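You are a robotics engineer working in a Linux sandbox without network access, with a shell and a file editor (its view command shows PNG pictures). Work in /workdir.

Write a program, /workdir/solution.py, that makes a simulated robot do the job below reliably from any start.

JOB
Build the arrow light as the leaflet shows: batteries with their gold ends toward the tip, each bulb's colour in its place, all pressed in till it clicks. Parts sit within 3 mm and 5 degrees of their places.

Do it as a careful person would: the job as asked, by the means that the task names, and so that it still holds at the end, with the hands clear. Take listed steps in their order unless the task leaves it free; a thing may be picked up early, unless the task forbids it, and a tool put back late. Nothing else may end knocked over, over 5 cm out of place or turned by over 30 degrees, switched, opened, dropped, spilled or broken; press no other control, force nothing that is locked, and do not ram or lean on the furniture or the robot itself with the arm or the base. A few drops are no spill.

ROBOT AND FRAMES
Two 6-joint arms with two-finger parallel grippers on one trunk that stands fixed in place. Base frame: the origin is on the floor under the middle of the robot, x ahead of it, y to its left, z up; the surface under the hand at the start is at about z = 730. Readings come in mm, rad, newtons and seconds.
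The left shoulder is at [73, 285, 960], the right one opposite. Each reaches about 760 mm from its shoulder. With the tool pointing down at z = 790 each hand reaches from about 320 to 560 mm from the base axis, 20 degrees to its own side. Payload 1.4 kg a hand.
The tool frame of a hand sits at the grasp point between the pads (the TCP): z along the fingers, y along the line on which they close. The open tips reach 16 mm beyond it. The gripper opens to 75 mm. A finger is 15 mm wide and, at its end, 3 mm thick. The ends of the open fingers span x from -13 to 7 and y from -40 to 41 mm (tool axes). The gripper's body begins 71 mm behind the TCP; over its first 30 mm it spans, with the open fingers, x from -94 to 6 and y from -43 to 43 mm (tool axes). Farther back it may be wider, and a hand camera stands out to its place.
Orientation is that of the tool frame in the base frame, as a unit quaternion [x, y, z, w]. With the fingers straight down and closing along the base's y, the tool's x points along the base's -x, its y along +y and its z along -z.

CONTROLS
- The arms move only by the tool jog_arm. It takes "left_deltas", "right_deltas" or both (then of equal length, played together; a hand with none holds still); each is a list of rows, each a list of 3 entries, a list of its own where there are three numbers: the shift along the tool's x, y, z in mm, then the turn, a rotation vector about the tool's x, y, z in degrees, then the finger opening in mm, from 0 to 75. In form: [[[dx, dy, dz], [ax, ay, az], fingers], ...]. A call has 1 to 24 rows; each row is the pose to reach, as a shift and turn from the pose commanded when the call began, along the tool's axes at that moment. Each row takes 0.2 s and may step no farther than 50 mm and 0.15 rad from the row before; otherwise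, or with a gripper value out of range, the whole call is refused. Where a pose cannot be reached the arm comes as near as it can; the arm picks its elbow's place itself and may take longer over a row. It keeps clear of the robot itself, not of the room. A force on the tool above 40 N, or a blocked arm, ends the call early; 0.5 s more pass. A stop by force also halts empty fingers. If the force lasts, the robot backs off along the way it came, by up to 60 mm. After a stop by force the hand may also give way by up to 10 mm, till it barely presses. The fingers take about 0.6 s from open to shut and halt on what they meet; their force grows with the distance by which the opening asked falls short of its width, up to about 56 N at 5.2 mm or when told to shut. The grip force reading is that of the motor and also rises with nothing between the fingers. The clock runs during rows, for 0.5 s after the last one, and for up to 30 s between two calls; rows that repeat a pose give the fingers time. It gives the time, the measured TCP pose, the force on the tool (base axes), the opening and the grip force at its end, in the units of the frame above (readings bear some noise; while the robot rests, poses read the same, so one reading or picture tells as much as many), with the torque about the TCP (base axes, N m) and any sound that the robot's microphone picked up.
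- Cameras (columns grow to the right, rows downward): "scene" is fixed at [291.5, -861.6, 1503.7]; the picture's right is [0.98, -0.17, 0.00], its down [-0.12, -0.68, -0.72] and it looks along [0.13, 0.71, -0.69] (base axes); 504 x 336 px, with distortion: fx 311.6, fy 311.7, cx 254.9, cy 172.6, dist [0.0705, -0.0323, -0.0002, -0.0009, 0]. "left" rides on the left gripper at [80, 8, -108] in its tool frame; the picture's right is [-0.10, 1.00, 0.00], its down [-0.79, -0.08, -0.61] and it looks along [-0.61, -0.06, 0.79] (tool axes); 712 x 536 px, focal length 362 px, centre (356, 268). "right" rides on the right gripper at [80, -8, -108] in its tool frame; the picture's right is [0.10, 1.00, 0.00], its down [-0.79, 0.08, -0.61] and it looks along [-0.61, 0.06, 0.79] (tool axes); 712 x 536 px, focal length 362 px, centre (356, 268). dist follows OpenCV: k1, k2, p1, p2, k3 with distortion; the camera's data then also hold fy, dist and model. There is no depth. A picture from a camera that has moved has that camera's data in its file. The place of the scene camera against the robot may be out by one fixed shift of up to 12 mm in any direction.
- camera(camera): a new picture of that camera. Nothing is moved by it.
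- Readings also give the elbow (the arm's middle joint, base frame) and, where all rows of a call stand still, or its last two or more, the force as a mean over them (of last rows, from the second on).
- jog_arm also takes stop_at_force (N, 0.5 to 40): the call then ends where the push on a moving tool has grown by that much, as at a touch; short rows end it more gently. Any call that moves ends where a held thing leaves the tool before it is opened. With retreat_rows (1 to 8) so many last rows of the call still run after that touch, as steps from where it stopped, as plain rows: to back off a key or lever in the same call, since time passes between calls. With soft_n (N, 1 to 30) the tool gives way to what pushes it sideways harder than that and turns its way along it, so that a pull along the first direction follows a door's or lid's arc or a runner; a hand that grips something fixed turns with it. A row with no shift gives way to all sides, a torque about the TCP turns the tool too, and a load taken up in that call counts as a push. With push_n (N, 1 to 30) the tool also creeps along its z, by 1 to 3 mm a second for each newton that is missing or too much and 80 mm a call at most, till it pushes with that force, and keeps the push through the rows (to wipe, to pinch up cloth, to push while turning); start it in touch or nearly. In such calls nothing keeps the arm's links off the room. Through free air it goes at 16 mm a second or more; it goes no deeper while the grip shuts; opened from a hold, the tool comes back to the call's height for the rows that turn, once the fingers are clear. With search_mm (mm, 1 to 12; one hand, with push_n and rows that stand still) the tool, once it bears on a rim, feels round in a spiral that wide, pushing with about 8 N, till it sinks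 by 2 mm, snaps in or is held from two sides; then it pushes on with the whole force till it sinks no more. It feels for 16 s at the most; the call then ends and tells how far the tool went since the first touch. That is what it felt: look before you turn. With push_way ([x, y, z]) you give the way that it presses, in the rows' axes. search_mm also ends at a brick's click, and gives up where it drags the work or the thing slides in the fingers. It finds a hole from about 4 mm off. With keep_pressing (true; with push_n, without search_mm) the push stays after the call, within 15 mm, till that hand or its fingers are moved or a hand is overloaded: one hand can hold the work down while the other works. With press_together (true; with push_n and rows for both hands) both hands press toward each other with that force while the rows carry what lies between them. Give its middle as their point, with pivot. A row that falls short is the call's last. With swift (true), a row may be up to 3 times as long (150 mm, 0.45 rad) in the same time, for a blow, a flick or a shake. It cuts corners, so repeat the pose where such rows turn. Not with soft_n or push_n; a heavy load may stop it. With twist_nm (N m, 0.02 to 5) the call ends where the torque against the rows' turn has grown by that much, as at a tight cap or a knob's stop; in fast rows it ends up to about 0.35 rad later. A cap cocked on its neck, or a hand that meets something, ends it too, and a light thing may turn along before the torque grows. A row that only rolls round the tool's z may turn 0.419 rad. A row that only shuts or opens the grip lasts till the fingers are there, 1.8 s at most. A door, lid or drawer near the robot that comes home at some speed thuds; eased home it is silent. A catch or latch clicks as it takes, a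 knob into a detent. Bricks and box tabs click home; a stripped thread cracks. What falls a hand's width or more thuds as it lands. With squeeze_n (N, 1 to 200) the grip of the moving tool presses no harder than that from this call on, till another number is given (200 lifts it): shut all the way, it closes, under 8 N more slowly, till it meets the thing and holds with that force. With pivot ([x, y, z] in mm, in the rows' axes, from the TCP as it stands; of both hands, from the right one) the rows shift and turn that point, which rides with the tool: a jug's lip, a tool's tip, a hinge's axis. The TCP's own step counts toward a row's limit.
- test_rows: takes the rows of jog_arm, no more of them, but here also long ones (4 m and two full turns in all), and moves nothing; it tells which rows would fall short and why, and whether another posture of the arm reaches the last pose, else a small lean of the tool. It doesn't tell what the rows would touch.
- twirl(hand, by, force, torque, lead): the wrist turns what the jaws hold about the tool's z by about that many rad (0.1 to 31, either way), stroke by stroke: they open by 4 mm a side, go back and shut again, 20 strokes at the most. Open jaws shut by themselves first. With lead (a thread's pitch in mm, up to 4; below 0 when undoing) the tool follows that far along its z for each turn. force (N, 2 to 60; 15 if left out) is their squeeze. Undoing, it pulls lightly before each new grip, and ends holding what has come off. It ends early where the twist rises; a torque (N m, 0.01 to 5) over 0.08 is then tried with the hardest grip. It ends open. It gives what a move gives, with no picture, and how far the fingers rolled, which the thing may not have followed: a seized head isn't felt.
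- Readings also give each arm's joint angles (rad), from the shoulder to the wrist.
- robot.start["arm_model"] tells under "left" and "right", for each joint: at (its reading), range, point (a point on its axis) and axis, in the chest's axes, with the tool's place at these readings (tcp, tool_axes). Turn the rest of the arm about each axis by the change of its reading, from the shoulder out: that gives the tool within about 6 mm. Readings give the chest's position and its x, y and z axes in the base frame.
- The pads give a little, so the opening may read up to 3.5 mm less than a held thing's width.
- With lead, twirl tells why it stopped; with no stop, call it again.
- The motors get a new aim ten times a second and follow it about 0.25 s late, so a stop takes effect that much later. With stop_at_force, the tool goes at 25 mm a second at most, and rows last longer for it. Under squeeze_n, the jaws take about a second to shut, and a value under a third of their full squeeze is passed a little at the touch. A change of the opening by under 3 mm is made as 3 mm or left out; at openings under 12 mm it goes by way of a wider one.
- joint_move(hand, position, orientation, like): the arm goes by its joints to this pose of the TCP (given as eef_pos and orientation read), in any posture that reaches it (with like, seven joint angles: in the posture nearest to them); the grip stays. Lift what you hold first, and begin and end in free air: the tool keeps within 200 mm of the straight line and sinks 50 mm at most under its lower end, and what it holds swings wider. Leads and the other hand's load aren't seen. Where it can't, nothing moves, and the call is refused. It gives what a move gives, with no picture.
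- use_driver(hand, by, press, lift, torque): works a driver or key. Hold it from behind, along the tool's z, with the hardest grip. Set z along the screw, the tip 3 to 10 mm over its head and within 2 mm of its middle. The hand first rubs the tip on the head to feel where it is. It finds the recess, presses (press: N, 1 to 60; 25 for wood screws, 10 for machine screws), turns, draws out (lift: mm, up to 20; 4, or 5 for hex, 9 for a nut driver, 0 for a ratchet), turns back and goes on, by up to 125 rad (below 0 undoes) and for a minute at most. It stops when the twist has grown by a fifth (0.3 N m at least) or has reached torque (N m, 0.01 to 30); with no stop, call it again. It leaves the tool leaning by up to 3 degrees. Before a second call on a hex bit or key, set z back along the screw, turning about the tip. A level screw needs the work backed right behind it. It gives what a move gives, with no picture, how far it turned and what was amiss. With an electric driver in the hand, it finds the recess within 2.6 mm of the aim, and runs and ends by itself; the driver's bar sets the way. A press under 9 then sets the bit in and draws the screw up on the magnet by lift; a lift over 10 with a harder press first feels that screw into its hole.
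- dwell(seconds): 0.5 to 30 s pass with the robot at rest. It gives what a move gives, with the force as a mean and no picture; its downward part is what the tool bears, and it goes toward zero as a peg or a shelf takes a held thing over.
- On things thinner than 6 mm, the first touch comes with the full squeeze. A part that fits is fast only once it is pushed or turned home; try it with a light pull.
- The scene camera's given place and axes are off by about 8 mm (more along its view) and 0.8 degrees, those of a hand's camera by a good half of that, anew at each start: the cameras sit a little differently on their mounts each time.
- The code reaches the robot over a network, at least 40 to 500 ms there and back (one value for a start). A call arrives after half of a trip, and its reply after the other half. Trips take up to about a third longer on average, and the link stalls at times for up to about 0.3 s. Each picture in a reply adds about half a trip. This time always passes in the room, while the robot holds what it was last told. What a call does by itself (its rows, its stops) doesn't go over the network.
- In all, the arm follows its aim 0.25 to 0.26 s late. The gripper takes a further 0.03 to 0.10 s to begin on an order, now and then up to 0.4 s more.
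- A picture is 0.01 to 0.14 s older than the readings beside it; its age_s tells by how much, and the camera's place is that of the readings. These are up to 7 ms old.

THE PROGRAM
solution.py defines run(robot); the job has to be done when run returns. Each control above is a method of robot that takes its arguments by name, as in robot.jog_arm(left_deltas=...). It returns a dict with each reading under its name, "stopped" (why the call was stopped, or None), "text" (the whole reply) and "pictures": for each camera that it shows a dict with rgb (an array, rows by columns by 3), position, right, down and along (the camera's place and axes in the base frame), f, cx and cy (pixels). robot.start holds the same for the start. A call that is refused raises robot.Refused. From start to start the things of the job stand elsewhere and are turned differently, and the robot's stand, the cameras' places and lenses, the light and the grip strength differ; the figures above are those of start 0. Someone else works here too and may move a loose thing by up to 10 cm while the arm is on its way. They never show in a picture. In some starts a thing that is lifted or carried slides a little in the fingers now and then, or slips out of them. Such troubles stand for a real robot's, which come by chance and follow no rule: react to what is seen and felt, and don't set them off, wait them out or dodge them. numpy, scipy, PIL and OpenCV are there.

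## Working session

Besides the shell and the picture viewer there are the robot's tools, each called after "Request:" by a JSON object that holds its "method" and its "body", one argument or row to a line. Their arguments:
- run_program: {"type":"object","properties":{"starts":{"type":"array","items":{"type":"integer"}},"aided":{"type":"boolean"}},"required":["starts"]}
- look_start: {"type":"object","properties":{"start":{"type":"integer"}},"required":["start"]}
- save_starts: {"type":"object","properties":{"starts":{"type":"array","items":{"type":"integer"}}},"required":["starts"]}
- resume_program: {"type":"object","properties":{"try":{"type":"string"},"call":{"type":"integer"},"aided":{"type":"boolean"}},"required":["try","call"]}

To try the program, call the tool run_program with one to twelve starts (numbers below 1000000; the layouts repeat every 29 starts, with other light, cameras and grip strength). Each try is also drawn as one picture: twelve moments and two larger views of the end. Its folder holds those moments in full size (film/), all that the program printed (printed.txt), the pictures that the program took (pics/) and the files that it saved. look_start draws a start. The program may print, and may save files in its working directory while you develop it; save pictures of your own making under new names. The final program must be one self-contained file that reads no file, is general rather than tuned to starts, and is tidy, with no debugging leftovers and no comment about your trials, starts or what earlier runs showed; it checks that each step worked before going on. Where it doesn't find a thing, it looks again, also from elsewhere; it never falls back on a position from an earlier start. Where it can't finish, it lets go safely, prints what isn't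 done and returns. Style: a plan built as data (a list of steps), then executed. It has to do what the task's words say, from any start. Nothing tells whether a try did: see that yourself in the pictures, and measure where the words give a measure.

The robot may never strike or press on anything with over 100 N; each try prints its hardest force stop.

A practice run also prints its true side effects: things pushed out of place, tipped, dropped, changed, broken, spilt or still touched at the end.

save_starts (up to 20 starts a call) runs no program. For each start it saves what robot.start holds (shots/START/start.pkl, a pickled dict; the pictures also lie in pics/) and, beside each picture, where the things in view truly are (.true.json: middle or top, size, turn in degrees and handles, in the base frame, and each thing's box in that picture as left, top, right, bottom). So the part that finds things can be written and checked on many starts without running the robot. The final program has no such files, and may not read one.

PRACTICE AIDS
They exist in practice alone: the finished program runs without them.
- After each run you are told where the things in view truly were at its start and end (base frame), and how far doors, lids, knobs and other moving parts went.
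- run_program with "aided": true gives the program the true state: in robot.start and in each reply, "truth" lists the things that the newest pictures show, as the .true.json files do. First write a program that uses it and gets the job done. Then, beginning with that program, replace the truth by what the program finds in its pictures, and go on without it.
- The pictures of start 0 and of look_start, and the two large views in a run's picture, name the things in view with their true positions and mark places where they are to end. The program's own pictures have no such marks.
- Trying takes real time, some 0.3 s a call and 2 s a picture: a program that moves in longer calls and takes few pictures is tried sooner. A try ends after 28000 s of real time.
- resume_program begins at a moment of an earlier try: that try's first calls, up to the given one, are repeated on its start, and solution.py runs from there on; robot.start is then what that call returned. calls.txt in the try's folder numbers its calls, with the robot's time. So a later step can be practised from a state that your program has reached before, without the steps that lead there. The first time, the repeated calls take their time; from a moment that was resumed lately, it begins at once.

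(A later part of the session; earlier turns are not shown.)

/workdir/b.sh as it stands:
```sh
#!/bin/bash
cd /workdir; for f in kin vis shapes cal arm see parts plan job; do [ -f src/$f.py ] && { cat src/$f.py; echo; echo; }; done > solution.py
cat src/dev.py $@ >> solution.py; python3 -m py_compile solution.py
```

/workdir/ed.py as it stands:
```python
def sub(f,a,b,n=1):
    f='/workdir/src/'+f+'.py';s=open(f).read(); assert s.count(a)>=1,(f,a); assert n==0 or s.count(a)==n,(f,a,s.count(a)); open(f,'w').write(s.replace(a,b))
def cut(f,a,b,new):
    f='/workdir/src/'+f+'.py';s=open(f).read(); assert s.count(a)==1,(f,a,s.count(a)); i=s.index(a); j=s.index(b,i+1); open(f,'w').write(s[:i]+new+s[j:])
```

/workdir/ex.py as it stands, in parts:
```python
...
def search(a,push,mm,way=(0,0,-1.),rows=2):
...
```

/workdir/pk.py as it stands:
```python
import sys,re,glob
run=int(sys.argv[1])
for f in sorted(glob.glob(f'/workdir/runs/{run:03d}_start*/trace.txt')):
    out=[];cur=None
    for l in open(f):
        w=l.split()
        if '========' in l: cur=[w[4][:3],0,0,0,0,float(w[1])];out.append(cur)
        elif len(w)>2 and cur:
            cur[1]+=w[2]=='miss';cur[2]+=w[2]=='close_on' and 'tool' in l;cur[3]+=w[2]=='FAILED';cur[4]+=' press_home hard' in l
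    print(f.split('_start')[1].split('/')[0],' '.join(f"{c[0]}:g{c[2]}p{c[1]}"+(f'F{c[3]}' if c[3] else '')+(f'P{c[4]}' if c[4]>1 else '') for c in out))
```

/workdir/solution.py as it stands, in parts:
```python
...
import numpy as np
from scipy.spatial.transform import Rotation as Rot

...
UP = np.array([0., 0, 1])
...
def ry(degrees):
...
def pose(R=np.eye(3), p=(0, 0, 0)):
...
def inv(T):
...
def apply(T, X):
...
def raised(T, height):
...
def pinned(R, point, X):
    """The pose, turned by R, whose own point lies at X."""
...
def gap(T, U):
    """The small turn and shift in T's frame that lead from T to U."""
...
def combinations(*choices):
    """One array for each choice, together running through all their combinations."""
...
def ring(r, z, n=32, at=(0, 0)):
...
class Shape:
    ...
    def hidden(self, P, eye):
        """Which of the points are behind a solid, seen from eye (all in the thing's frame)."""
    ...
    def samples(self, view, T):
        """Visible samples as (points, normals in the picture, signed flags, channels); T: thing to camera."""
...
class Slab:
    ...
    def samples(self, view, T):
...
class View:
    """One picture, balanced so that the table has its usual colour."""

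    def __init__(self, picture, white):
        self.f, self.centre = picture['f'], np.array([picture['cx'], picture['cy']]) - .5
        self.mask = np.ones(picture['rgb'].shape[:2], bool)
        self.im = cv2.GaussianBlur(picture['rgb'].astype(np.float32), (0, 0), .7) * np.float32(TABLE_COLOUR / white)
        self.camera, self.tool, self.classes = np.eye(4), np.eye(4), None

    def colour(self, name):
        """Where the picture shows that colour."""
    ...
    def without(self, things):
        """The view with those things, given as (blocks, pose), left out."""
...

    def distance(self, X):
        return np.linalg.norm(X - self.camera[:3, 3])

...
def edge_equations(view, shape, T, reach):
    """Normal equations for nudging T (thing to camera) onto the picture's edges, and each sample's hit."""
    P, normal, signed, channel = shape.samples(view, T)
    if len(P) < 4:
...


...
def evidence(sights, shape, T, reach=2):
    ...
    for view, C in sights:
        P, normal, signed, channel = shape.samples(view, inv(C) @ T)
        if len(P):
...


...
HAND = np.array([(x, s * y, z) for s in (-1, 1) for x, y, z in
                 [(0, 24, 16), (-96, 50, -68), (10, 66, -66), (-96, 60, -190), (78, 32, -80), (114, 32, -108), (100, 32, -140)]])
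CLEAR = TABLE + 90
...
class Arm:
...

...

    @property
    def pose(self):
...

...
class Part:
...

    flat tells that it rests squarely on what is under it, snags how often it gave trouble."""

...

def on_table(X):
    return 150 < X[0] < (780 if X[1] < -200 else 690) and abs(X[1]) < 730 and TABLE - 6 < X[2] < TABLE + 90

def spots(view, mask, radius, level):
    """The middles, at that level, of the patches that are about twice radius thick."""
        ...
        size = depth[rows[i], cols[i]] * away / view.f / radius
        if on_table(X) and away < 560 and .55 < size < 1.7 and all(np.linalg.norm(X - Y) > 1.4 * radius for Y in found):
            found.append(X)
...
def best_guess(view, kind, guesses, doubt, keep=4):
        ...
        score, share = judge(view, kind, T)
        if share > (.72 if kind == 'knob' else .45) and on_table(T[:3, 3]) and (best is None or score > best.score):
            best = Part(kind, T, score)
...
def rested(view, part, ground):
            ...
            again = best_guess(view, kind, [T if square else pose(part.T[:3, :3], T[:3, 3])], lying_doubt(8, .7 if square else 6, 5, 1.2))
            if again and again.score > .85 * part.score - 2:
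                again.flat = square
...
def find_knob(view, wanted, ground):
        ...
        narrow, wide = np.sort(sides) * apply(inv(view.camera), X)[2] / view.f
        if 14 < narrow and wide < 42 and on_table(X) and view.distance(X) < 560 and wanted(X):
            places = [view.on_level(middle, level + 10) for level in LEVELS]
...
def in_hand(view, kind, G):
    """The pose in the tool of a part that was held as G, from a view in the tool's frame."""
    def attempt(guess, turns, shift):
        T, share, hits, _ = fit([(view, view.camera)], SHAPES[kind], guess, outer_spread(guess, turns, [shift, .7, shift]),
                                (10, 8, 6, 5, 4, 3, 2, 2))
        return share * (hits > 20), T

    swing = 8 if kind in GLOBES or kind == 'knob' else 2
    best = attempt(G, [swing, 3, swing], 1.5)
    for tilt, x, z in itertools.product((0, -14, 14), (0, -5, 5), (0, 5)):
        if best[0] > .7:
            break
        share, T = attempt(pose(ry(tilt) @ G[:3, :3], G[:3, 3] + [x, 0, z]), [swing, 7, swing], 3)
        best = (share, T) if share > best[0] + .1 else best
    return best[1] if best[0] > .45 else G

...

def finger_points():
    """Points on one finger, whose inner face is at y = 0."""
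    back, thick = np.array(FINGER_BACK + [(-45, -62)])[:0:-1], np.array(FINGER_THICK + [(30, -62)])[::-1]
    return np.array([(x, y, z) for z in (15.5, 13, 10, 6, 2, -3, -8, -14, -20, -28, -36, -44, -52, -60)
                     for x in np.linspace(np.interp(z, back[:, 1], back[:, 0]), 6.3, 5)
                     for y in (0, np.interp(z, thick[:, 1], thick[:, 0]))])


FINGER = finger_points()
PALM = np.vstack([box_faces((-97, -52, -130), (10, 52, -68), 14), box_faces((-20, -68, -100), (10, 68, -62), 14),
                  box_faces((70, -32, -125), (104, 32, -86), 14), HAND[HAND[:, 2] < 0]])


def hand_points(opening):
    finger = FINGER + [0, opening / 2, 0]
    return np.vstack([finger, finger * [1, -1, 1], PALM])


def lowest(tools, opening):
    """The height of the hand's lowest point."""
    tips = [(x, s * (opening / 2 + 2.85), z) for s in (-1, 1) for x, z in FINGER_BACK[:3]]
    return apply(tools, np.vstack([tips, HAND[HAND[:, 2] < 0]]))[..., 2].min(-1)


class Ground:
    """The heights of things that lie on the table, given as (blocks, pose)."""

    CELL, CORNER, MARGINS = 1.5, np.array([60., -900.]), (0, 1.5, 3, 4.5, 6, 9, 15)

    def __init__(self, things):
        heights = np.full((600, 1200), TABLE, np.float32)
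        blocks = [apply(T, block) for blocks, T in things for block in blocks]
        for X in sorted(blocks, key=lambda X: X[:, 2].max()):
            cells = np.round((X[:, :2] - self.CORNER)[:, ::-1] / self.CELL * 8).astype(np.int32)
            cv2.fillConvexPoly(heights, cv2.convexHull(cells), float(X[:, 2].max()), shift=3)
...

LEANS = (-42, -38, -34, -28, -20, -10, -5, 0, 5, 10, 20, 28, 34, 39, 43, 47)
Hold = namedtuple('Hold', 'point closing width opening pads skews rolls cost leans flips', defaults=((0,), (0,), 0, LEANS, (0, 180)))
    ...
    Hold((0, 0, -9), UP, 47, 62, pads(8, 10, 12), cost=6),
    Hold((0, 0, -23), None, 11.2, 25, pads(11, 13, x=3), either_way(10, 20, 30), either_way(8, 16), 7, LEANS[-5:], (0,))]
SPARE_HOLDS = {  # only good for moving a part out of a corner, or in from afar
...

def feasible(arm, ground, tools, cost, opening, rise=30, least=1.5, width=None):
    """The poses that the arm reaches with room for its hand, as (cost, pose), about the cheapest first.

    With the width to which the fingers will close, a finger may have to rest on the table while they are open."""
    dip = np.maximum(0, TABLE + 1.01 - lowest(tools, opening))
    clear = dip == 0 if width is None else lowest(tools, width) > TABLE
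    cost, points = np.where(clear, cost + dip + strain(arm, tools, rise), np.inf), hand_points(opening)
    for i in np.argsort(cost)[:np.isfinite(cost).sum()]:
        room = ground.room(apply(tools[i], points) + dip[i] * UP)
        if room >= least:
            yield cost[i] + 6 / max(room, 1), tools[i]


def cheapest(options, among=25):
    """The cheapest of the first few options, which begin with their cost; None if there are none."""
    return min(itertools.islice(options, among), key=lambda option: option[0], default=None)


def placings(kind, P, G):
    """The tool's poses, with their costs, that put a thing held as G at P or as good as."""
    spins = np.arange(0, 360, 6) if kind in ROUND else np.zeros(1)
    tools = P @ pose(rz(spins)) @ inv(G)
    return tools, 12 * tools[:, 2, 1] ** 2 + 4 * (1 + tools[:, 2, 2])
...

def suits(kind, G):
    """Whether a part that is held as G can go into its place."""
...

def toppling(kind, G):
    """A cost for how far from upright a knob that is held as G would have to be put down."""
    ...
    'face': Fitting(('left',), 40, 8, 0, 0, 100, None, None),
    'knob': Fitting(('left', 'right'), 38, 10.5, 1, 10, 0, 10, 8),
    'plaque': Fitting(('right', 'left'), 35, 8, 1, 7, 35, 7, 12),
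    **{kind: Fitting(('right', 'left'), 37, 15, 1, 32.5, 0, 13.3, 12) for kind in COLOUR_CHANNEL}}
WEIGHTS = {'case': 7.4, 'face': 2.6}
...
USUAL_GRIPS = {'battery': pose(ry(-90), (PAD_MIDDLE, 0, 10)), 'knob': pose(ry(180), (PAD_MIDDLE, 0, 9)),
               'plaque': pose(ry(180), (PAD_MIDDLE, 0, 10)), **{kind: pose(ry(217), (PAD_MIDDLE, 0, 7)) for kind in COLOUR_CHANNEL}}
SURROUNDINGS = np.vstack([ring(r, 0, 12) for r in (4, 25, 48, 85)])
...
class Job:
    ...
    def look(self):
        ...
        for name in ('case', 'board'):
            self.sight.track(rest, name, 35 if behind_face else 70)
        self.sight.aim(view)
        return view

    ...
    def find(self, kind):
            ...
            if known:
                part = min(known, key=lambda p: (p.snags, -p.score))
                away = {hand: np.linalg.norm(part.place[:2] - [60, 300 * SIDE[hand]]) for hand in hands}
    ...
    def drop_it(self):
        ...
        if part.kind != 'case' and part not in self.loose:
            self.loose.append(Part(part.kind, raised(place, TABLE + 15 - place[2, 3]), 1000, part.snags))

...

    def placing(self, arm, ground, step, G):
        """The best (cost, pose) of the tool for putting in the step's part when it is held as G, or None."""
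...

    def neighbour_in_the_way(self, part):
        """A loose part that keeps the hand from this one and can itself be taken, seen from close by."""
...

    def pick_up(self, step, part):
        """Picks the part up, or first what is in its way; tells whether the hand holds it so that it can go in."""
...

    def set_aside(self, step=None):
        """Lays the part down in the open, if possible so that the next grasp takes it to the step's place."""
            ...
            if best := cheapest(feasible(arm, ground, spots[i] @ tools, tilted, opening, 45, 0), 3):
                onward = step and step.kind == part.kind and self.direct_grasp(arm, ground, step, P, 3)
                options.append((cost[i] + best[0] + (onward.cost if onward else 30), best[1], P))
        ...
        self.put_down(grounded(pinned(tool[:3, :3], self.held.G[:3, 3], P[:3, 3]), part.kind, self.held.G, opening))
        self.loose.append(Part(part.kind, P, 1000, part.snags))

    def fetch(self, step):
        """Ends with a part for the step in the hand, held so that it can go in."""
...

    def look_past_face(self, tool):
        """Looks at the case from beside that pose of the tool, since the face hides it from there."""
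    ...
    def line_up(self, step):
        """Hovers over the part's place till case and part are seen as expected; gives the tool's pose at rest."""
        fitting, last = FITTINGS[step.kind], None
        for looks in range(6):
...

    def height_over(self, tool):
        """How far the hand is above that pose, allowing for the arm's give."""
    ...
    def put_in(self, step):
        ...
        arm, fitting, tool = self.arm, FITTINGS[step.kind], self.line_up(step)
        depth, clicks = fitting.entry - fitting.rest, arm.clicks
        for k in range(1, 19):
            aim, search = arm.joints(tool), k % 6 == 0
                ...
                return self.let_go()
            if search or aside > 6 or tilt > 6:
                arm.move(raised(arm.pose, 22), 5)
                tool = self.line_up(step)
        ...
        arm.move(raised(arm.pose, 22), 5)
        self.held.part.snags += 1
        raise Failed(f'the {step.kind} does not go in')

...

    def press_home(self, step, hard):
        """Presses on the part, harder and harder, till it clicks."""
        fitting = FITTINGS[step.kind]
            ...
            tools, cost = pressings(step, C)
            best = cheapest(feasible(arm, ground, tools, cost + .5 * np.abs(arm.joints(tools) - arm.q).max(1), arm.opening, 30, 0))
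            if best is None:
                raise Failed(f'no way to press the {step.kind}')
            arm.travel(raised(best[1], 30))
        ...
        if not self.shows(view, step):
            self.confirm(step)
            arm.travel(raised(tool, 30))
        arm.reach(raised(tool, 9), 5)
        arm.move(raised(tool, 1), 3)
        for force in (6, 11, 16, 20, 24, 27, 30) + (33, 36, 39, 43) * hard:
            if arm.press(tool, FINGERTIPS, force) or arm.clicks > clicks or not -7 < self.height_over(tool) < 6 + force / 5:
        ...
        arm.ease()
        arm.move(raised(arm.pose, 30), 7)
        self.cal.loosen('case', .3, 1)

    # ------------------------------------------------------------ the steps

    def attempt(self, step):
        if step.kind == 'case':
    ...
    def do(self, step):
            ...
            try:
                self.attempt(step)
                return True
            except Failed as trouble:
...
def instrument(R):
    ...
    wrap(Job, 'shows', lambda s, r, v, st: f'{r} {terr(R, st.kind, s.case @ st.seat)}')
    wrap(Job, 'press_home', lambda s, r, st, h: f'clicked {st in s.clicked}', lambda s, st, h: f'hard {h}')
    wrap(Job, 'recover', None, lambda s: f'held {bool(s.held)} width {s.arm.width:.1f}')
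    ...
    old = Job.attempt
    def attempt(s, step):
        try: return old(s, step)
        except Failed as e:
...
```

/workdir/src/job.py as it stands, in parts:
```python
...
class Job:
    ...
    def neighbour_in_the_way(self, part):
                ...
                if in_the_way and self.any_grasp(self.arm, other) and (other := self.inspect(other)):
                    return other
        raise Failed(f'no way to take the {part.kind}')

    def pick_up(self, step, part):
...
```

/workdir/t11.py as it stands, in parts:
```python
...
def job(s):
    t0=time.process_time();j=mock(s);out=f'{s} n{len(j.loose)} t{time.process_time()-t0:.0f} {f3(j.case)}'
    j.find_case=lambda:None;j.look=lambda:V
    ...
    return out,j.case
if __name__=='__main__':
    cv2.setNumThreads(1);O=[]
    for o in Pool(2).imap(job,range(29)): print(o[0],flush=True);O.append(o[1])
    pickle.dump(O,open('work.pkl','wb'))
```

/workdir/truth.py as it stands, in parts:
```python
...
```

View /workdir/v/a.png

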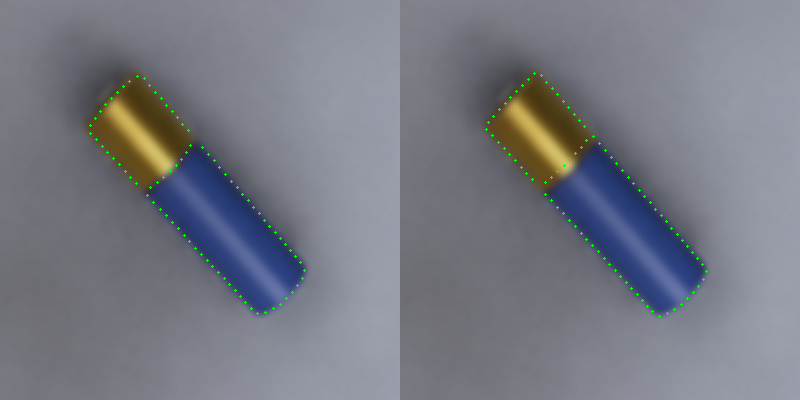

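```bash
cd /workdir; cat > rs.py <<'E'
import sys,re,glob,numpy as np
A=[];B=[];P=[]
for run in sys.argv[1:]:
  for d in sorted(glob.glob(f'runs/{int(run):03d}_start*')):
    L=open(d+'/trace.txt').read().split('\n');mode=None
    for i,l in enumerate(L):
        w=l.split()
        if len(w)<3: continue
        if w[2]=='close_on' and 'tool' in l and ' case ' not in l: mode='g';k=0;n0=int(w[0])
        elif w[2]=='shows': mode='p';k=0;n0=int(w[0])
        elif w[2]=='reach' and mode:
            v=[float(x) for x in re.search(r'\[(.*)\]',l)[1].split()];f=float(l.split('F')[-1])
            (P if mode=='p' else A if k==0 else B).append(v+[f,int(w[0])-n0]);k+=1;n0=int(w[0])
            if k==2 or mode=='p': mode=None
for n,X in (('backed',A),('final',B),('press',P)):
    X=np.array(X);e=np.linalg.norm(X[:,:2],axis=1);print(n,len(X),'xy',np.percentile(e,[50,75,90,97]).round(1),'z',np.percentile(X[:,2],[3,10,50,90,97]).round(1),'calls',np.bincount(X[:,4].astype(int))[:5])
E
python3 rs.py 31; python3 pk.py 31 | cut -c1-400
```

```text
backed 219 xy [1.1 1.6 2.1 3.5] z [-3.  -1.2  0.   1.1  2.2] calls [  0 114  52  53]
final 219 xy [1.2 1.9 3.2 4. ] z [-1.1 -0.6  0.5  6.9  9.4] calls [  0 157  37  25]
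press 82 xy [1.2 1.7 2.6 3.2] z [-2.9 -1.6 -0.2  1.2  1.6] calls [ 0 41 19 21  0]
0 cas:g0p0 bat:g2p2 bat:g1p3 fac:g1p1 kno:g1p1 pla:g3p1F1 red:g11p5F10
10 cas:g1p0 bat:g6p2F1 bat:g1p1 fac:g1p4 kno:g1p2 pla:g1p1 red:g2p1 red:g1p2 red:g2p2P2 yel:g2p2P2 yel:g2p1P2 yel:g2p3 blu:g1p1 blu:g2p1 blu:g0p0F2
14 cas:g1p0 bat:g3p2F1 bat:g2p1 fac:g1p3 kno:g1p1 pla:g1p5 red:g2p2 red:g3p1F1 red:g2p2P2 yel:g2p1 yel:g2p2 yel:g2p1 blu:g8p6F6P2 blu:g2p1 blu:g1p1
17 cas:g1p0 bat:g2p2F1 bat:g2p1 fac:g1p4 kno:g1p4 pla:g2p1F1 red:g2p1 red:g1p1 red:g2p1 yel:g2p1F1 yel:g1p4 yel:g5p1F3 blu:g12p0F10
21 cas:g1p0 bat:g5p3F3 bat:g10p0F10
23 cas:g1p0 bat:g2p4 bat:g2p2 fac:g1p6 kno:g1p2 pla:g1p1 red:g1p2 red:g1p1P2 red:g2p12P2 yel:g2p1 yel:g6p44F5P3 yel:g0p0F2
6 cas:g1p0 bat:g2p2 bat:g2p3 fac:g1p7 kno:g1p1 pla:g1p2 red:g2p1 red:g2p3 red:g2p1 yel:g1p1 yel:g1p1 yel:g2p2 blu:g10p4F8 blu:g1p1 blu:g11p0F10
7 cas:g1p0 bat:g4p4F2 bat:g2p1 fac:g1p6 kno:g1p2 pla:g2p9F1 red:g6p1F4 red:g1p1 red:g1p1 yel:g2p6 yel:g2p2P2 yel:g2p1 blu:g2p1F1 blu:g12p0F10
```

```bash
cd /workdir; cat > e40.py <<'E'
exec(open('ed.py').read())
# ---- hand model
sub('arm',"[(0, 24, 16), (-96, 50, -68), (10, 66, -66), (-96, 60, -190), (78, 32, -80), (114, 32, -108), (100, 32, -140)]","[(0, 24, 16), (-96, 50, -49), (10, 66, -66), (-96, 60, -190), (78, 24, -98), (104, 24, -112), (96, 24, -138)]")
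cut('plan','def finger_points():','class Ground:','''def finger_points():
    """Points on one finger, whose inner face is at y = 0."""
    ridge, thick = np.array(FINGER_RIDGE)[::-1], np.array(FINGER_THICK + [(26, -50), (30, -62)])[::-1]
    points = []
    for z in (15.5, 13, 10, 6, 2, -3, -8, -14, -21, -28, -35, -42, -49, -60):
        back, outer = np.interp(z, ridge[:, 1], ridge[:, 0]), np.interp(z, thick[:, 1], thick[:, 0])
        step = 4.5 if z > -10 else 9
        points += itertools.product(np.linspace(back, 6.3, int((6.3 - back) / step) + 2), np.linspace(0, outer, int(outer / 12) + 2), [z])
    return np.array(points)


FINGER_RIDGE = [(-4.5, 15.5), (-11, 10), (-31, -6), (-56, -28), (-78, -42), (-96, -49)]
FINGER = finger_points()
FINGER_CORNERS = FINGER[ConvexHull(FINGER).vertices]
PALM = np.vstack([box_faces((-97, -52, -96), (10, 52, -68), 15), box_faces((-20, -68, -96), (10, 68, -62), 15), HAND[HAND[:, 2] < -60],
                  combinations([78], (-8, 8), [-98]).T, combinations((91, 104), (-24, -8, 8, 24), [-112]).T, combinations([-97, 10], (-52, 0, 52), [-130]).T])


def fingers(points, opening):
    points = points + [0, opening / 2, 0]
    return np.vstack([points, points * [1, -1, 1]])


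def hand_points(opening):
    return np.vstack([fingers(FINGER, opening), PALM])


def lowest(tools, opening):
    """The height of the hand's lowest point."""
    points = np.vstack([fingers(FINGER_CORNERS, opening), HAND[HAND[:, 2] < -60]])
    return (tools[..., 2, :3] @ points.T).min(-1) + tools[..., 2, 3]


''')
sub('kin','from scipy.spatial.transform','from scipy.spatial import ConvexHull\nfrom scipy.spatial.transform')
sub('plan','LEANS = (-42, -38, -34, -28, -20, -10, -5, 0, 5, 10, 20, 28, 34, 39, 43, 47)','LEANS = (-36, -33, -28, -20, -10, -5, 0, 5, 10, 20, 28, 34, 39, 43, 47, 51)')
sub('plan','LEANS[-5:]','LEANS[-6:]')
cut('plan','def feasible(','def cheapest(','''def feasible(arm, ground, tools, cost, opening, rise=30, least=1.5, width=None):
    """The poses that the arm reaches with room for its hand, as (cost, pose), about the cheapest first.

    Given the width to which the fingers will close, they need room for that too, and one may rest on the table till then."""
    dip = np.maximum(0, TABLE + 1.01 - lowest(tools, opening))
    clear = dip == 0 if width is None else lowest(tools, width) > TABLE
    cost, points = np.where(clear, cost + dip + strain(arm, tools, rise), np.inf), hand_points(opening)
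    for i in np.argsort(cost)[:np.isfinite(cost).sum()]:
        tool = raised(tools[i], dip[i])
        room = ground.room(apply(tool, points))
        if room >= least:
            closing = 15 if width is None else ground.room(apply(tool, fingers(FINGER, width + 5)))
            if closing >= 0:
                yield cost[i] + 6 / max(room, 1) + 3 / max(closing, 1) - .2, tools[i]


def shunned(tools, tried):
    """A cost for being turned much like the poses that were tried in vain."""
    return sum(8 * np.exp(((tools[:, :3, :3] * T[:3, :3]).sum((1, 2)) - 3) / .15) for T in tried)


''')
cut('plan','def suits(','def toppling(','''def misfit(kind, G):
    """A cost for putting a part in when it is held as G; infinite where it cannot go in."""
    x, y, z = -G[..., 0, 2], -G[..., 1, 2], -G[..., 2, 2]
    slant = np.degrees(np.arctan2(x, z))
    if kind == 'battery':
        return np.where((np.abs(y) < .1) & (np.abs(z) < .22) & (np.abs(G[..., 0, 3] - PAD_MIDDLE) < 6), 0, np.inf)
    if kind in COLOUR_CHANNEL:
        return np.where((np.abs(y) < .2) & (slant > 22) & (slant < 48), np.maximum(slant - 36, 0) / 4, np.inf)
    return np.where((np.abs(y) < .2) & (np.abs(slant) < (50 if kind == 'knob' else 30)), 0, np.inf)


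''')
# ---- things that hide a part
sub('vis',"self.camera, self.tool, self.classes = np.eye(4), np.eye(4), None","self.camera, self.tool, self.classes, self.cover = np.eye(4), np.eye(4), None, None")
sub('vis','''    """One picture, balanced so that the table has its usual colour."""
''','''    """One picture, balanced so that the table has its usual colour.

    cover is a shape that may hide other things, with the camera's pose in its frame."""
''')
sub('vis','''    def distance(self, X):''','''    def samples(self, shape, T):
        """The shape's edge samples that the cover does not hide; T: thing to camera."""
        found = shape.samples(self, T)
        if self.cover is None or np.linalg.norm((self.cover[1] @ T)[:3, 3]) > 180:
            return found
        solid, eye = self.cover
        shown = ~solid.hidden(apply(eye @ T, found[0]), eye[:3, 3])
        return tuple(column[shown] for column in found)

    def distance(self, X):''')
sub('vis',"P, normal, signed, channel = shape.samples(view, T)","P, normal, signed, channel = view.samples(shape, T)")
sub('vis',"P, normal, signed, channel = shape.samples(view, inv(C) @ T)","P, normal, signed, channel = view.samples(shape, inv(C) @ T)")
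cut('parts','    def attempt(guess, turns, shift):','    return best[1] if','''    def attempt(guess, turns, shift):
        T, share, hits, _ = fit([(view, view.camera)], SHAPES[kind], guess, outer_spread(guess, turns, [shift, .7, shift]),
                                (10, 8, 6, 5, 4, 3, 2, 2))
        return share * (hits > 20), T, hits

    swing = 8 if kind in GLOBES or kind == 'knob' else 2
    best = attempt(G, [swing, 3, swing], 1.5)
    for tilt, x, z in itertools.product((0, -14, 14), (0, -5, 5), (0, 5)):
        if best[0] > .7:
            break
        other = attempt(pose(ry(tilt) @ G[:3, :3], G[:3, 3] + [x, 0, z]), [swing, 7, swing], 3)
        best = other if other[0] > best[0] + .1 and other[2] > best[2] else best
''')
# ---- finder
cut('parts','def on_table(X):','def spots(','''def on_table(view, X):
    """Whether a part could lie at X. Near the leaflet, which has pictures of parts, there has to be table round it."""
    inside = 150 < X[0] < 780 and abs(X[1]) < 730 and TABLE - 6 < X[2] < TABLE + 90
    if not inside or X[0] < LEAFLET + 10 or X[1] < -200:
        return inside
    px = view.sees(ring(28, X[2], 16, X))
    cols, rows = np.round(px[view.free(px)]).astype(int).T
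    return view.colour('table')[rows, cols].sum() > 7


''')
sub('parts','on_table(X) and away','on_table(view, X) and away')
sub('parts','on_table(T[:3, 3])','on_table(view, T[:3, 3])')
sub('parts','on_table(X) and view.distance','on_table(view, X) and view.distance')
sub('parts',"if again and again.score > .85 * part.score - 2:","if again and again.score > (.85 if part.place[2] > T[2, 3] else .6) * part.score - 2:")
cut('parts','    flat tells that it','    @property','''    flat tells that it rests squarely on what is under it; snags are the grasps that did not get it."""

    def __init__(self, kind, T, score=0.):
        self.kind, self.T, self.score, self.snags, self.flat = kind, T, score, [], False

''')
# ---- job
sub('job',"'knob': Fitting(('left', 'right'), 38, 10.5, 1, 10, 0, 10, 8)","'knob': Fitting(('left', 'right'), 38, 10.5, 1, 10, 0, 10, 4)")
sub('job',"37, 15, 1, 32.5, 0, 13.3, 12)","37, 15, 1, 32.5, 0, 14.3, 4)")
sub('job',"pose(ry(217),","pose(ry(224),")
sub('job',"""            self.sight.track(rest, name, 35 if behind_face else 70)
        self.sight.aim(view)
""","""            self.sight.track(rest, name, 35 if self.held and name == 'case' else 70)
        self.sight.aim(view)
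        if 'case' in view.found and not behind_face:
            view.cover = self.sight.large['case'][0], inv(view.found['case'])
""")
sub('job',"key=lambda p: (p.snags, -p.score))","key=lambda p: (len(p.snags), -p.score))")
sub('job',"""            self.loose.append(Part(part.kind, raised(place, TABLE + 15 - place[2, 3]), 1000, part.snags))""",
"""            part.T, part.score = raised(place, TABLE + 15 - place[2, 3]), 1000
            self.loose.append(part)""")
cut('job','    def placing(self','    def neighbour_in_the_way(','''    def placing(self, arm, ground, step, G, tilt=0):
        """The best (cost, pose) of the tool for putting in the step's part when it is held as G, or None.

        With a tilt, the part is taken to be turned that far about its tip."""
        fitting = FITTINGS[step.kind]
        G = pinned(ry(tilt) @ G[:3, :3], -fitting.tip * UP, apply(G, -fitting.tip * UP))
        tools, cost = placings(step.kind, raised(self.case @ step.seat, fitting.rest), G)
        if step.kind == 'face':
            return cost[0], tools[0]
        if self.held:
            cost = cost + .5 * np.abs(arm.joints(tools) - arm.q).max(1)
        return cheapest(feasible(arm, ground, tools, cost, HOLDS[step.kind][0].width + 7, fitting.hover, 0), 12 if self.held else 4)

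    def direct_grasp(self, arm, ground, step, part, among=12):
        """The best grasp with which the part can go straight into its place, even if it turns a little in the fingers, or None."""
        options = []
        for hold, tools, costs in grasps(HOLDS[step.kind], part.T):
            costs = costs + misfit(step.kind, inv(tools) @ part.T) + shunned(tools, part.snags)
            fit = np.isfinite(costs)
            for cost, tool in itertools.islice(feasible(arm, ground, tools[fit], costs[fit], hold.opening, 45, 1.5, hold.width), among):
                G = pinched(step.kind, hold, inv(tool) @ part.T)
                if (one := self.placing(arm, ground, step, G, 3)) and (other := self.placing(arm, ground, step, G, -3)):
                    options.append(Grasp(hold, tool, cost + (one[0] + other[0]) / 2))
        return min(options, key=lambda grasp: grasp.cost, default=None)

    def any_grasp(self, arm, part, others=True):
        """The best grasp with which the part can be moved, or None; without others, as if no other part were loose."""
        things = self.furniture() + [(SHAPES[other.kind].blocks, other.T) for other in self.loose if others and other is not part]
        ground = Ground(things + [(STEM_BLOCKS, part.T)] * int(part.kind in GLOBES and part.T[2, 2] < .8))
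        for least in (1.5, 0):
            options = []
            for hold, tools, costs in grasps(HOLDS[part.kind] + SPARE_HOLDS[part.kind], part.T):
                costs = costs + toppling(part.kind, inv(tools) @ part.T) + shunned(tools, part.snags)
                options += [Grasp(hold, tool, cost) for cost, tool in
                            itertools.islice(feasible(arm, ground, tools, costs, hold.opening, 35, least, hold.width), 60)]
            if options:
                return min(options, key=lambda grasp: grasp.cost)
        return None

    def choose_grasp(self, step, part, wary):
        """The grasp for the part, and whether it takes the part straight to the step's place, if there is a step.

        Being wary, it takes no bulb there whose slope is in doubt."""
        if part.kind == 'face':
            return self.face_grasp(part, self.case), True
        doubtful = len(part.snags) > 1 or (wary and part.kind in COLOUR_CHANNEL and not part.flat)
        grasp = self.direct_grasp(self.arm, self.ground(without=part), step, part) if step and not doubtful else None
        return (grasp, True) if grasp else (self.any_grasp(self.arm, part), False)

''')
cut('job','    def pick_up(self','    def set_aside(','''    def pick_up(self, step, part, wary):
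        """Picks the part up, or first what is in its way; tells whether the hand holds it so that it can go in."""
        arm = self.arm
        for _ in range(4):
            grasp, direct = self.choose_grasp(step, part, wary)
            if grasp is None:
                part.snags.append(arm.pose)
                step, part = None, self.neighbour_in_the_way(part)
                continue
            part.snags.append(grasp.tool)
            arm.opening = grasp.hold.opening
            arm.travel(backed(grasp.tool, 45))
            view, before = self.look(), part.T
            if not refit(view.without(self.fitted()), part, Ground(self.furniture())):
                raise Failed(f'the {part.kind} is not where it was')
            tool = followed(grasp, before, part)
            if np.linalg.norm(gap(grasp.tool, tool) * [50, 50, 50, 1, 1, 1]) < 16 and arm.margin(tool) > .03:
                self.close_on(part, grasp._replace(tool=tool))
                self.feel(self.look())
                return direct
            part.snags.pop()
        raise Failed(f'no way to take the {part.kind}')

''')
sub('job',"self.direct_grasp(arm, ground, step, P, 3)","self.direct_grasp(arm, ground, step, Part(part.kind, P), 3)")
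sub('job',"Part(part.kind, P, 1000, part.snags)","Part(part.kind, P, 1000)")
cut('job','    def fetch(self','    def look_past_face(','''    def intruder(self, step):
        """A loose part that lies on the step's place, seen from close by, or None."""
        if step.kind != 'face':
            seat = apply(self.case @ step.seat, FEET[step.kind])
        else:
            seat = apply(self.case, CASE_FOOT)
        for part in list(self.loose):
            if part.kind != 'face' and np.linalg.norm((seat - part.place)[:, :2], axis=1).min() < 24 and (part := self.inspect(part)):
                return part
        return None

    def fetch(self, step):
        """Ends with the step's place free and a part for it in the hand, held so that it can go in."""
        for k in range(5):
            part = self.intruder(step) or self.find(step.kind)
            if self.pick_up(step if part.kind == step.kind else None, part, k == 0):
                return
            self.set_aside(step)
        raise Failed(f'the {step.kind} does not lie right')

''')
cut('job','        fitting, last = FITTINGS[step.kind], None','    def height_over(','''        fitting, last, searched = FITTINGS[step.kind], None, step.kind == 'face'
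        for looks in range(6):
            ground = self.ground()
            best = next(filter(None, (self.placing(self.arm, ground, step, self.held.G, tilt) for tilt in either_way(2.5, 5))), None)
            if best is None:
                raise Failed(f'the {step.kind} cannot go in as it is held')
            tool = best[1]
            if last is not None and np.linalg.norm(gap(last, tool) * [40, 40, 40, 1, 1, 1]) < 8:
                return tool
            if step.kind == 'face' and looks == 0:
                self.look_past_face(raised(tool, fitting.hover))
                continue
            last = tool
            self.bring(raised(tool, fitting.hover - fitting.rest))
            view = self.look()
            self.feel(view)
            if 'case' not in view.found and not searched:
                self.find_case()
                last, searched = None, True
        raise Failed(f'the {step.kind} does not line up')

''')
sub('job',"""        depth, clicks = fitting.entry - fitting.rest, arm.clicks
""","""        depth, clicks, blocked = fitting.entry - fitting.rest, arm.clicks, 0
""")
sub('job',"""            if search or aside > 6 or tilt > 6:
""","""            blocked += felt > depth + 5
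            if blocked == 3:
                break
            if search or aside > 6 or tilt > 8:
""")
sub('job',"""        self.held.part.snags += 1
""","")
sub('job','''    def press_home(self, step, hard):
        """Presses on the part, harder and harder, till it clicks."""''','''    def press_home(self, step, tried):
        """Presses on the part, harder and harder, till it clicks; gives the tool's pose, which is unlike those tried before."""''')
sub('job',"""            best = cheapest(feasible(arm, ground, tools, cost + .5 * np.abs(arm.joints(tools) - arm.q).max(1), arm.opening, 30, 0))
            if best is None:
                raise Failed(f'no way to press""","""            cost = cost + .5 * np.abs(arm.joints(tools) - arm.q).max(1) + shunned(tools, tried) / 4
            best = cheapest(feasible(arm, ground, tools, cost, arm.opening, 30, 0))
            if best is None:
                raise Failed(f'no way to press""")
sub('job',"(33, 36, 39, 43) * hard:","(33, 36, 39, 43) * bool(tried):")
sub('job',"""        arm.move(raised(arm.pose, 30), 7)
        self.cal.loosen('case', .3, 1)
""","""        arm.move(raised(arm.pose, 30), 7)
        self.cal.loosen('case', .3, 1)
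        return tool
""")
cut('job','    def attempt(self, step):','        self.confirm(step)\n        if step.kind','''    def attempt(self, step, again):
        if step.kind == 'case':
            if not self.sight.white:
                self.survey()
            return self.place_case()
        if step not in self.placed:
            if again:
                seat = (self.case @ step.seat)[:3, 3]
                self.note_parts(self.look_at(seat, 260), seat)
            self.fetch(step)
            self.put_in(step)
        tried = []
        while step.kind != 'face' and step not in self.clicked and len(tried) < 5:
            tried.append(self.press_home(step, tried))
''')
sub('job',"self.attempt(step)\n","self.attempt(step, patience < 10)\n")
sub('dev',"""    def attempt(s, step):
        try: return old(s, step)""","""    def attempt(s, step, again):
        R.fails = getattr(R, 'fails', 0) * again + again
        if R.fails > 5 or R.clock > 2300: raise Lost('development limit')
        try: return old(s, step, again)""")
sub('dev',"f'hard {h}'","f'hard {len(h)}'")
E
python3 e40.py && ./b.sh && python3 - <<'E'
exec(open('/workdir/solution.py').read())
print(len(FINGER),len(FINGER_CORNERS),len(PALM))
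E
cat t34.py
```

```text
315 10 340
exec(open('t11.py').read().split("class V:")[0])
j=mock(21);arm=j.arms['right'];bare=mock(21);bare.loose=[];bare.furniture=lambda:[]
import time
for kind in ('red','battery','plaque'):
  out=[]
  for a in range(0,181,15):
    best=None
    for r in range(732,540,-6):
        P=pose(rz(a),[60+r,-300,TABLE])@LYING[kind];p=Part(kind,P)
        g=bare.any_grasp(arm,p)
        if g: best=(r,g);break
    T=best[1].tool
    out.append(f'{a}:{best[0]}(l{np.degrees(np.arcsin(-T[2,0])):.0f} r{np.degrees(np.arcsin(T[2,1])):.0f})')
  print(kind,*out)
for s in (6,7,10,13,14,20,21,11,24):
    j=mock(s);arm=j.arms['right']
    for p in j.loose:
        r=np.hypot(p.place[0]-60,p.place[1]+300)
        if r>610 and p.place[1]<0:
            t0=time.time();c=p.place-p.T[:3,2]*9*(p.kind in GLOBES);res=''
            g=Ground(j.furniture(False)+[(SHAPES[q.kind].blocks,q.T) for q in j.loose if q is not p])
            for a in range(0,360,20):
                P=pose(rz(a)@LYING[p.kind][:3,:3],c);P=nudge(P,[0,0,0,0,0,9*(p.kind in GLOBES)])
                q=Part(p.kind,P);L=j.loose;j.loose=[x for x in L if x is not p];j.cal.height.pop("case",0);res+="+" if j.any_grasp(arm,q) else "o" if j.any_grasp(arm,q,False) else ".";j.loose=L
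            print(s,p.kind,c.round(),round(r),res,round((time.time()-t0)/18,2))
```

```bash
cd /workdir; cat > e41.py <<'E'
exec(open('ed.py').read())
sub('job',"""                part.snags.append(arm.pose)
                step, part = None""","""                step, part = None""")
sub('job',"""                    return other
        raise Failed(f'no way to take the {part.kind}')""","""                    return other
        part.snags.append(self.arm.pose)
        raise Failed(f'no way to take the {part.kind}')""")
sub('job',"""        if 'case' in view.found and not behind_face:
            view.cover = self.sight.large['case'][0], inv(view.found['case'])
""","""        if 'case' in self.cal.height and not behind_face:
            view.cover = self.sight.large['case'][0], inv(self.case) @ view.camera
""")
E
python3 e41.py && ./b.sh; cat > t39.py <<'E'
exec(open('an.py').read())
for f in sorted(glob.glob('runs/0[23]*/c*.pkl')):
    try: j=restore(f,None) if False else None
    except Exception: pass
import pickle
def load(path):
    d = named(); d['robot'] = None
    class U(pickle.Unpickler):
        def persistent_load(s, k): return d[k]
    return U(open(path, 'rb')).load()[1]
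for f in sorted(glob.glob('runs/02[7-9]*/c*.pkl')+glob.glob('runs/03*/c*.pkl')):
    try: j=load(f)
    except Exception as e: print(f,'ERR',str(e)[:40]);continue
    if 'case' not in j.cal.height: continue
    F=apply(j.case,CASE_FOOT)
    for p in j.loose:
        if p.kind!='face' and np.linalg.norm((F-p.place)[:,:2],axis=1).min()<24: print(f[5:],p.kind,apply(inv(j.case),p.place).round(),round(p.score))
E
python3 t39.py | head -60; (time python3 t11.py) 2>&1 | cut -c1-150
```

```text
031_start23/c11.pkl yellow [-65.  33.  60.] 36
0 n14 t1 (418,-65,-168) r (385,-100,180) awk 2 t3
1 n14 t1 (501,-14,-90) l (370,0,-48) awk 1 t3
2 n14 t1 (477,39,-86) l (370,0,-48) awk 1 t3
3 n14 t1 (509,31,-22) l (370,0,-36) awk 1 t3
4 n14 t1 (476,-109,0) r (370,-20,-36) awk 1 t2
5 n14 t1 (445,3,171) r (385,-20,108) awk 1 t3
6 n14 t1 (462,-81,-10) r (370,-0,-36) awk 1 t2
7 n14 t1 (500,180,-90) l (310,40,84) awk 11 t2
8 n14 t1 (413,-64,161) r (415,-60,120) awk 0 t3
9 n14 t1 (474,-51,-1) r (370,0,-36) awk 1 t2
10 n14 t1 (556,-63,-91) r (370,-0,-48) awk 1 t3
11 n14 t1 (501,-8,179) l (385,-40,96) awk 1 t3
12 n14 t1 (500,81,-90) l (370,40,-36) awk 3 t2
13 n13 t1 (433,-44,15) r (370,0,-36) awk 1 t3
14 n14 t1 (547,41,-88) l (370,20,-36) awk 1 t2
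15 n14 t1 (492,-15,1) r (370,0,-36) awk 1 t3
16 n14 t1 (450,-10,-4) r (370,0,-36) awk 1 t2
17 n14 t1 (415,78,-5) l (370,0,-36) awk 1 t2
18 n14 t1 (458,29,173) r (370,0,-48) awk 1 t2
19 n13 t1 (458,-17,-176) r (415,-40,132) awk 1 t2
20 n14 t1 (451,9,-178) l (340,-40,60) awk 2 t2
21 n14 t1 (482,10,-173) l (415,-60,132) awk 1 t4
22 n14 t1 (462,-9,168) l (355,-60,48) awk 1 t2
23 n14 t1 (462,93,-159) r (370,20,-36) awk 1 t2
24 n14 t1 (463,-56,162) r (415,-80,120) awk 0 t3
25 n14 t1 (452,-113,-8) r (355,-100,48) awk 1 t2
26 n14 t1 (511,41,-89) l (370,20,-36) awk 1 t3
27 n13 t1 (414,63,8) l (370,0,-36) awk 1 t3
28 n14 t1 (500,30,-90) l (370,0,-36) awk 1 t2

real	0m39.516s
user	1m13.346s
sys	0m2.448s
```

```bash
cd /workdir; cat > t40.py <<'E'
exec(open('t11.py').read().split("class V:")[0])
W=pickle.load(open('work.pkl','rb'))
def job(s):
    t0=time.process_time();j=mock(s);j.cal.place('case',W[s]);j.bare=np.full(GRID.shape[:2],100.);out=f'{s} {f3(j.case)}'
    for a in j.arms.values(): a.travel=lambda T:None
    j.look=lambda:None;j.feel=lambda v:None;j.put_down=lambda t:setattr(j,'held',None);j.inspect=lambda p:p
    for step in PLAN[1:]:
        if step.kind=='face':
            j.loose=[p for p in j.loose if p.kind!='face'];j.placed.append(step);continue
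        out+=' '+step.kind[:2]+':'
        try:
          for k in range(4):
            if not any(p.kind==step.kind for p in j.loose): out+='none';break
            p=j.find(step.kind);g,d=j.choose_grasp(step,p,k==0)
            if g is None: p=j.neighbour_in_the_way(p);g,d=j.choose_grasp(None,p,False);out+='N'
            j.held=Held(p,g.hold,pinched(p.kind,g.hold,inv(g.tool)@p.T));j.loose.remove(p)
            if d:
                G=j.held.G;out+='D'+(f'{np.degrees(np.arctan2(-G[0,2],-G[2,2])):.0f}' if p.kind in GLOBES else '')
                out+=''.join('' if j.placing(j.arm,j.ground(),step,G,t) else f'!{t}' for t in (0,-6,6));j.held=None;break
            out+='a';j.set_aside(step);j.loose[-1].flat=True
        except Failed as e: out+='FAIL '+str(e);j.held=None
        j.placed.append(step)
    return out+f' t{time.process_time()-t0:.0f}'
if __name__=='__main__':
    cv2.setNumThreads(1)
    for o in Pool(2).imap(job,range(29)): print(o,flush=True)
E
time python3 t40.py
```

```text
0 (385,-100,180) ba:aD ba:D kn:D pl:aD!6 re:aD39 re:aD39 re:aD39 ye:aD39 ye:D40 ye:aD39 bl:D47 bl:aD39 bl:aD39 t12
1 (370,0,-48) ba:D ba:aD kn:D pl:D!-6 re:aD39 re:D28 re:D28 ye:aD39 ye:aD39 ye:aD39 bl:aD39 bl:aD39 bl:aD39 t11
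2 (370,0,-48) ba:D ba:D kn:D pl:D!6 re:aD39 re:aD39 re:aD39 ye:aD39 ye:aD39 ye:aD39 bl:aD39 bl:aD39 bl:D28 t12
3 (370,0,-36) ba:D ba:aD kn:D pl:D re:aD39 re:aD42 re:aD39 ye:aD39 ye:aD39 ye:aD39 bl:D28 bl:aD39 bl:D42 t10
4 (370,-20,-36) ba:D ba:aD kn:D pl:D!6 re:D47 re:aD39 re:aD39 ye:D28 ye:D28 ye:aD39 bl:aD39 bl:aD39 bl:aD39 t10
5 (385,-20,108) ba:aD ba:aD kn:D pl:D!-6 re:aD39 re:aD39 re:D28 ye:aD39 ye:aD39 ye:aD39 bl:aD39 bl:aD39 bl:aD39 t14
6 (370,0,-36) ba:aD ba:D kn:D pl:D!-6 re:D37 re:aD42 re:aD39 ye:aD39 ye:aD39 ye:D39 bl:aD39 bl:D39 bl:aD39 t9
7 (310,40,84) ba:aD ba:aD kn:D pl:D re:D39 re:D28 re:aD39 ye:aD39 ye:aD39 ye:aD39 bl:D28!-6 bl:D42 bl:aD39 t10
8 (415,-60,120) ba:D ba:D kn:D pl:D!6 re:aD39 re:aD39 re:aD39 ye:aD39 ye:aD39 ye:aD39 bl:aD39 bl:D42 bl:D39 t9
9 (370,0,-36) ba:D ba:D kn:D pl:D!6 re:D28 re:aD42 re:aD39 ye:aD39 ye:aD39 ye:aD39 bl:D39 bl:aD39 bl:aD39 t9
10 (370,0,-48) ba:D ba:D kn:D pl:aD!6 re:aD39 re:D28 re:aD39 ye:aD39 ye:D47 ye:aD39 bl:aD39 bl:D28 bl:aD39 t10
11 (385,-40,96) ba:D ba:aD kn:D pl:aD!6 re:D39 re:aD39 re:aD39 ye:aD39 ye:aD39 ye:aD39 bl:D28 bl:aD39 bl:aD39 t13
12 (370,40,-36) ba:D ba:aD kn:D pl:D!-6 re:aD39 re:D39 re:aD39 ye:aD39 ye:D39 ye:aD39 bl:aD39 bl:D28 bl:D39 t8
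13 (370,0,-36) ba:aD ba:D kn:none pl:D!6 re:D28 re:aD42 re:D28 ye:D28 ye:aD39 ye:D39 bl:aD39 bl:aD39 bl:D28 t7
14 (370,20,-36) ba:D ba:aD kn:D pl:aD!6 re:D39 re:aD42 re:aD39 ye:aD39 ye:aD39 ye:aD39 bl:D39 bl:D47 bl:D28 t9
15 (370,0,-36) ba:D ba:D kn:D pl:D re:aD39 re:D28 re:aD39 ye:aD39 ye:aD39 ye:aD39 bl:aD39 bl:D47 bl:aD39 t10
16 (370,0,-36) ba:aD ba:D kn:D pl:D!6 re:aD39 re:aD42 re:aD42 ye:D42 ye:aD39 ye:D39 bl:D42 bl:aD39 bl:aD39 t10
17 (370,0,-36) ba:D ba:D kn:D pl:D!-6 re:aD39 re:D28 re:aD39 ye:aD39 ye:D37 ye:D40 bl:aD39 bl:aD39 bl:D47 t8
18 (370,0,-48) ba:D ba:D kn:D pl:D!6 re:D39 re:aD39 re:aD39 ye:aD39 ye:D39 ye:aD39 bl:D47 bl:aD39 bl:D39 t9
19 (415,-40,132) ba:aD ba:D kn:D pl:D re:D47 re:D28 re:none ye:aD39 ye:aD39 ye:aD39 bl:D47 bl:D47 bl:aD39 t9
20 (340,-40,60) ba:aD ba:aD kn:D pl:D re:D28 re:aD39 re:aD42 ye:aD39 ye:aD39 ye:D39 bl:aD39 bl:aD39 bl:D28 t12
21 (415,-60,132) ba:aD ba:D kn:D pl:D!-6 re:aD39 re:aD39 re:D45 ye:aD39 ye:aD39 ye:aD39 bl:aD39 bl:D28 bl:D28 t9
22 (355,-60,48) ba:aD ba:D kn:D pl:D!6 re:aD42 re:aD39 re:aD39 ye:aD39 ye:aD39 ye:aD39 bl:D28 bl:aD39 bl:D28 t11
23 (370,20,-36) ba:D ba:aD kn:D pl:D!-6 re:D28 re:aD42 re:aD39 ye:aD39 ye:aD39 ye:D40 bl:D47 bl:D39 bl:aD39 t9
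24 (415,-80,120) ba:aD ba:D kn:D pl:D re:D40 re:D28 re:aD39 ye:aD39 ye:aD39 ye:D39 bl:aD39 bl:D47 bl:aD39 t9
25 (355,-100,48) ba:D ba:D kn:D pl:D!6 re:D39 re:D28 re:aD47 ye:D39 ye:aD42 ye:aD39 bl:D42 bl:aD39 bl:D39 t8
26 (370,20,-36) ba:D ba:D kn:D pl:D re:aD39 re:D28 re:aD39 ye:aD39 ye:aD39 ye:aD39 bl:D28 bl:aD39 bl:aD39 t10
27 (370,0,-36) ba:D ba:D kn:none pl:D!6 re:aD39 re:aD42 re:aD39 ye:D47 ye:D28 ye:aD39 bl:D28 bl:D42 bl:D47 t7
28 (370,0,-36) ba:D ba:D kn:D pl:D!-6 re:aD39 re:aD42 re:aD39 ye:aD39 ye:D28 ye:D28 bl:aD39 bl:D47 bl:aD39 t10
real	2m32.991s
user	4m29.804s
sys	0m14.460s
```

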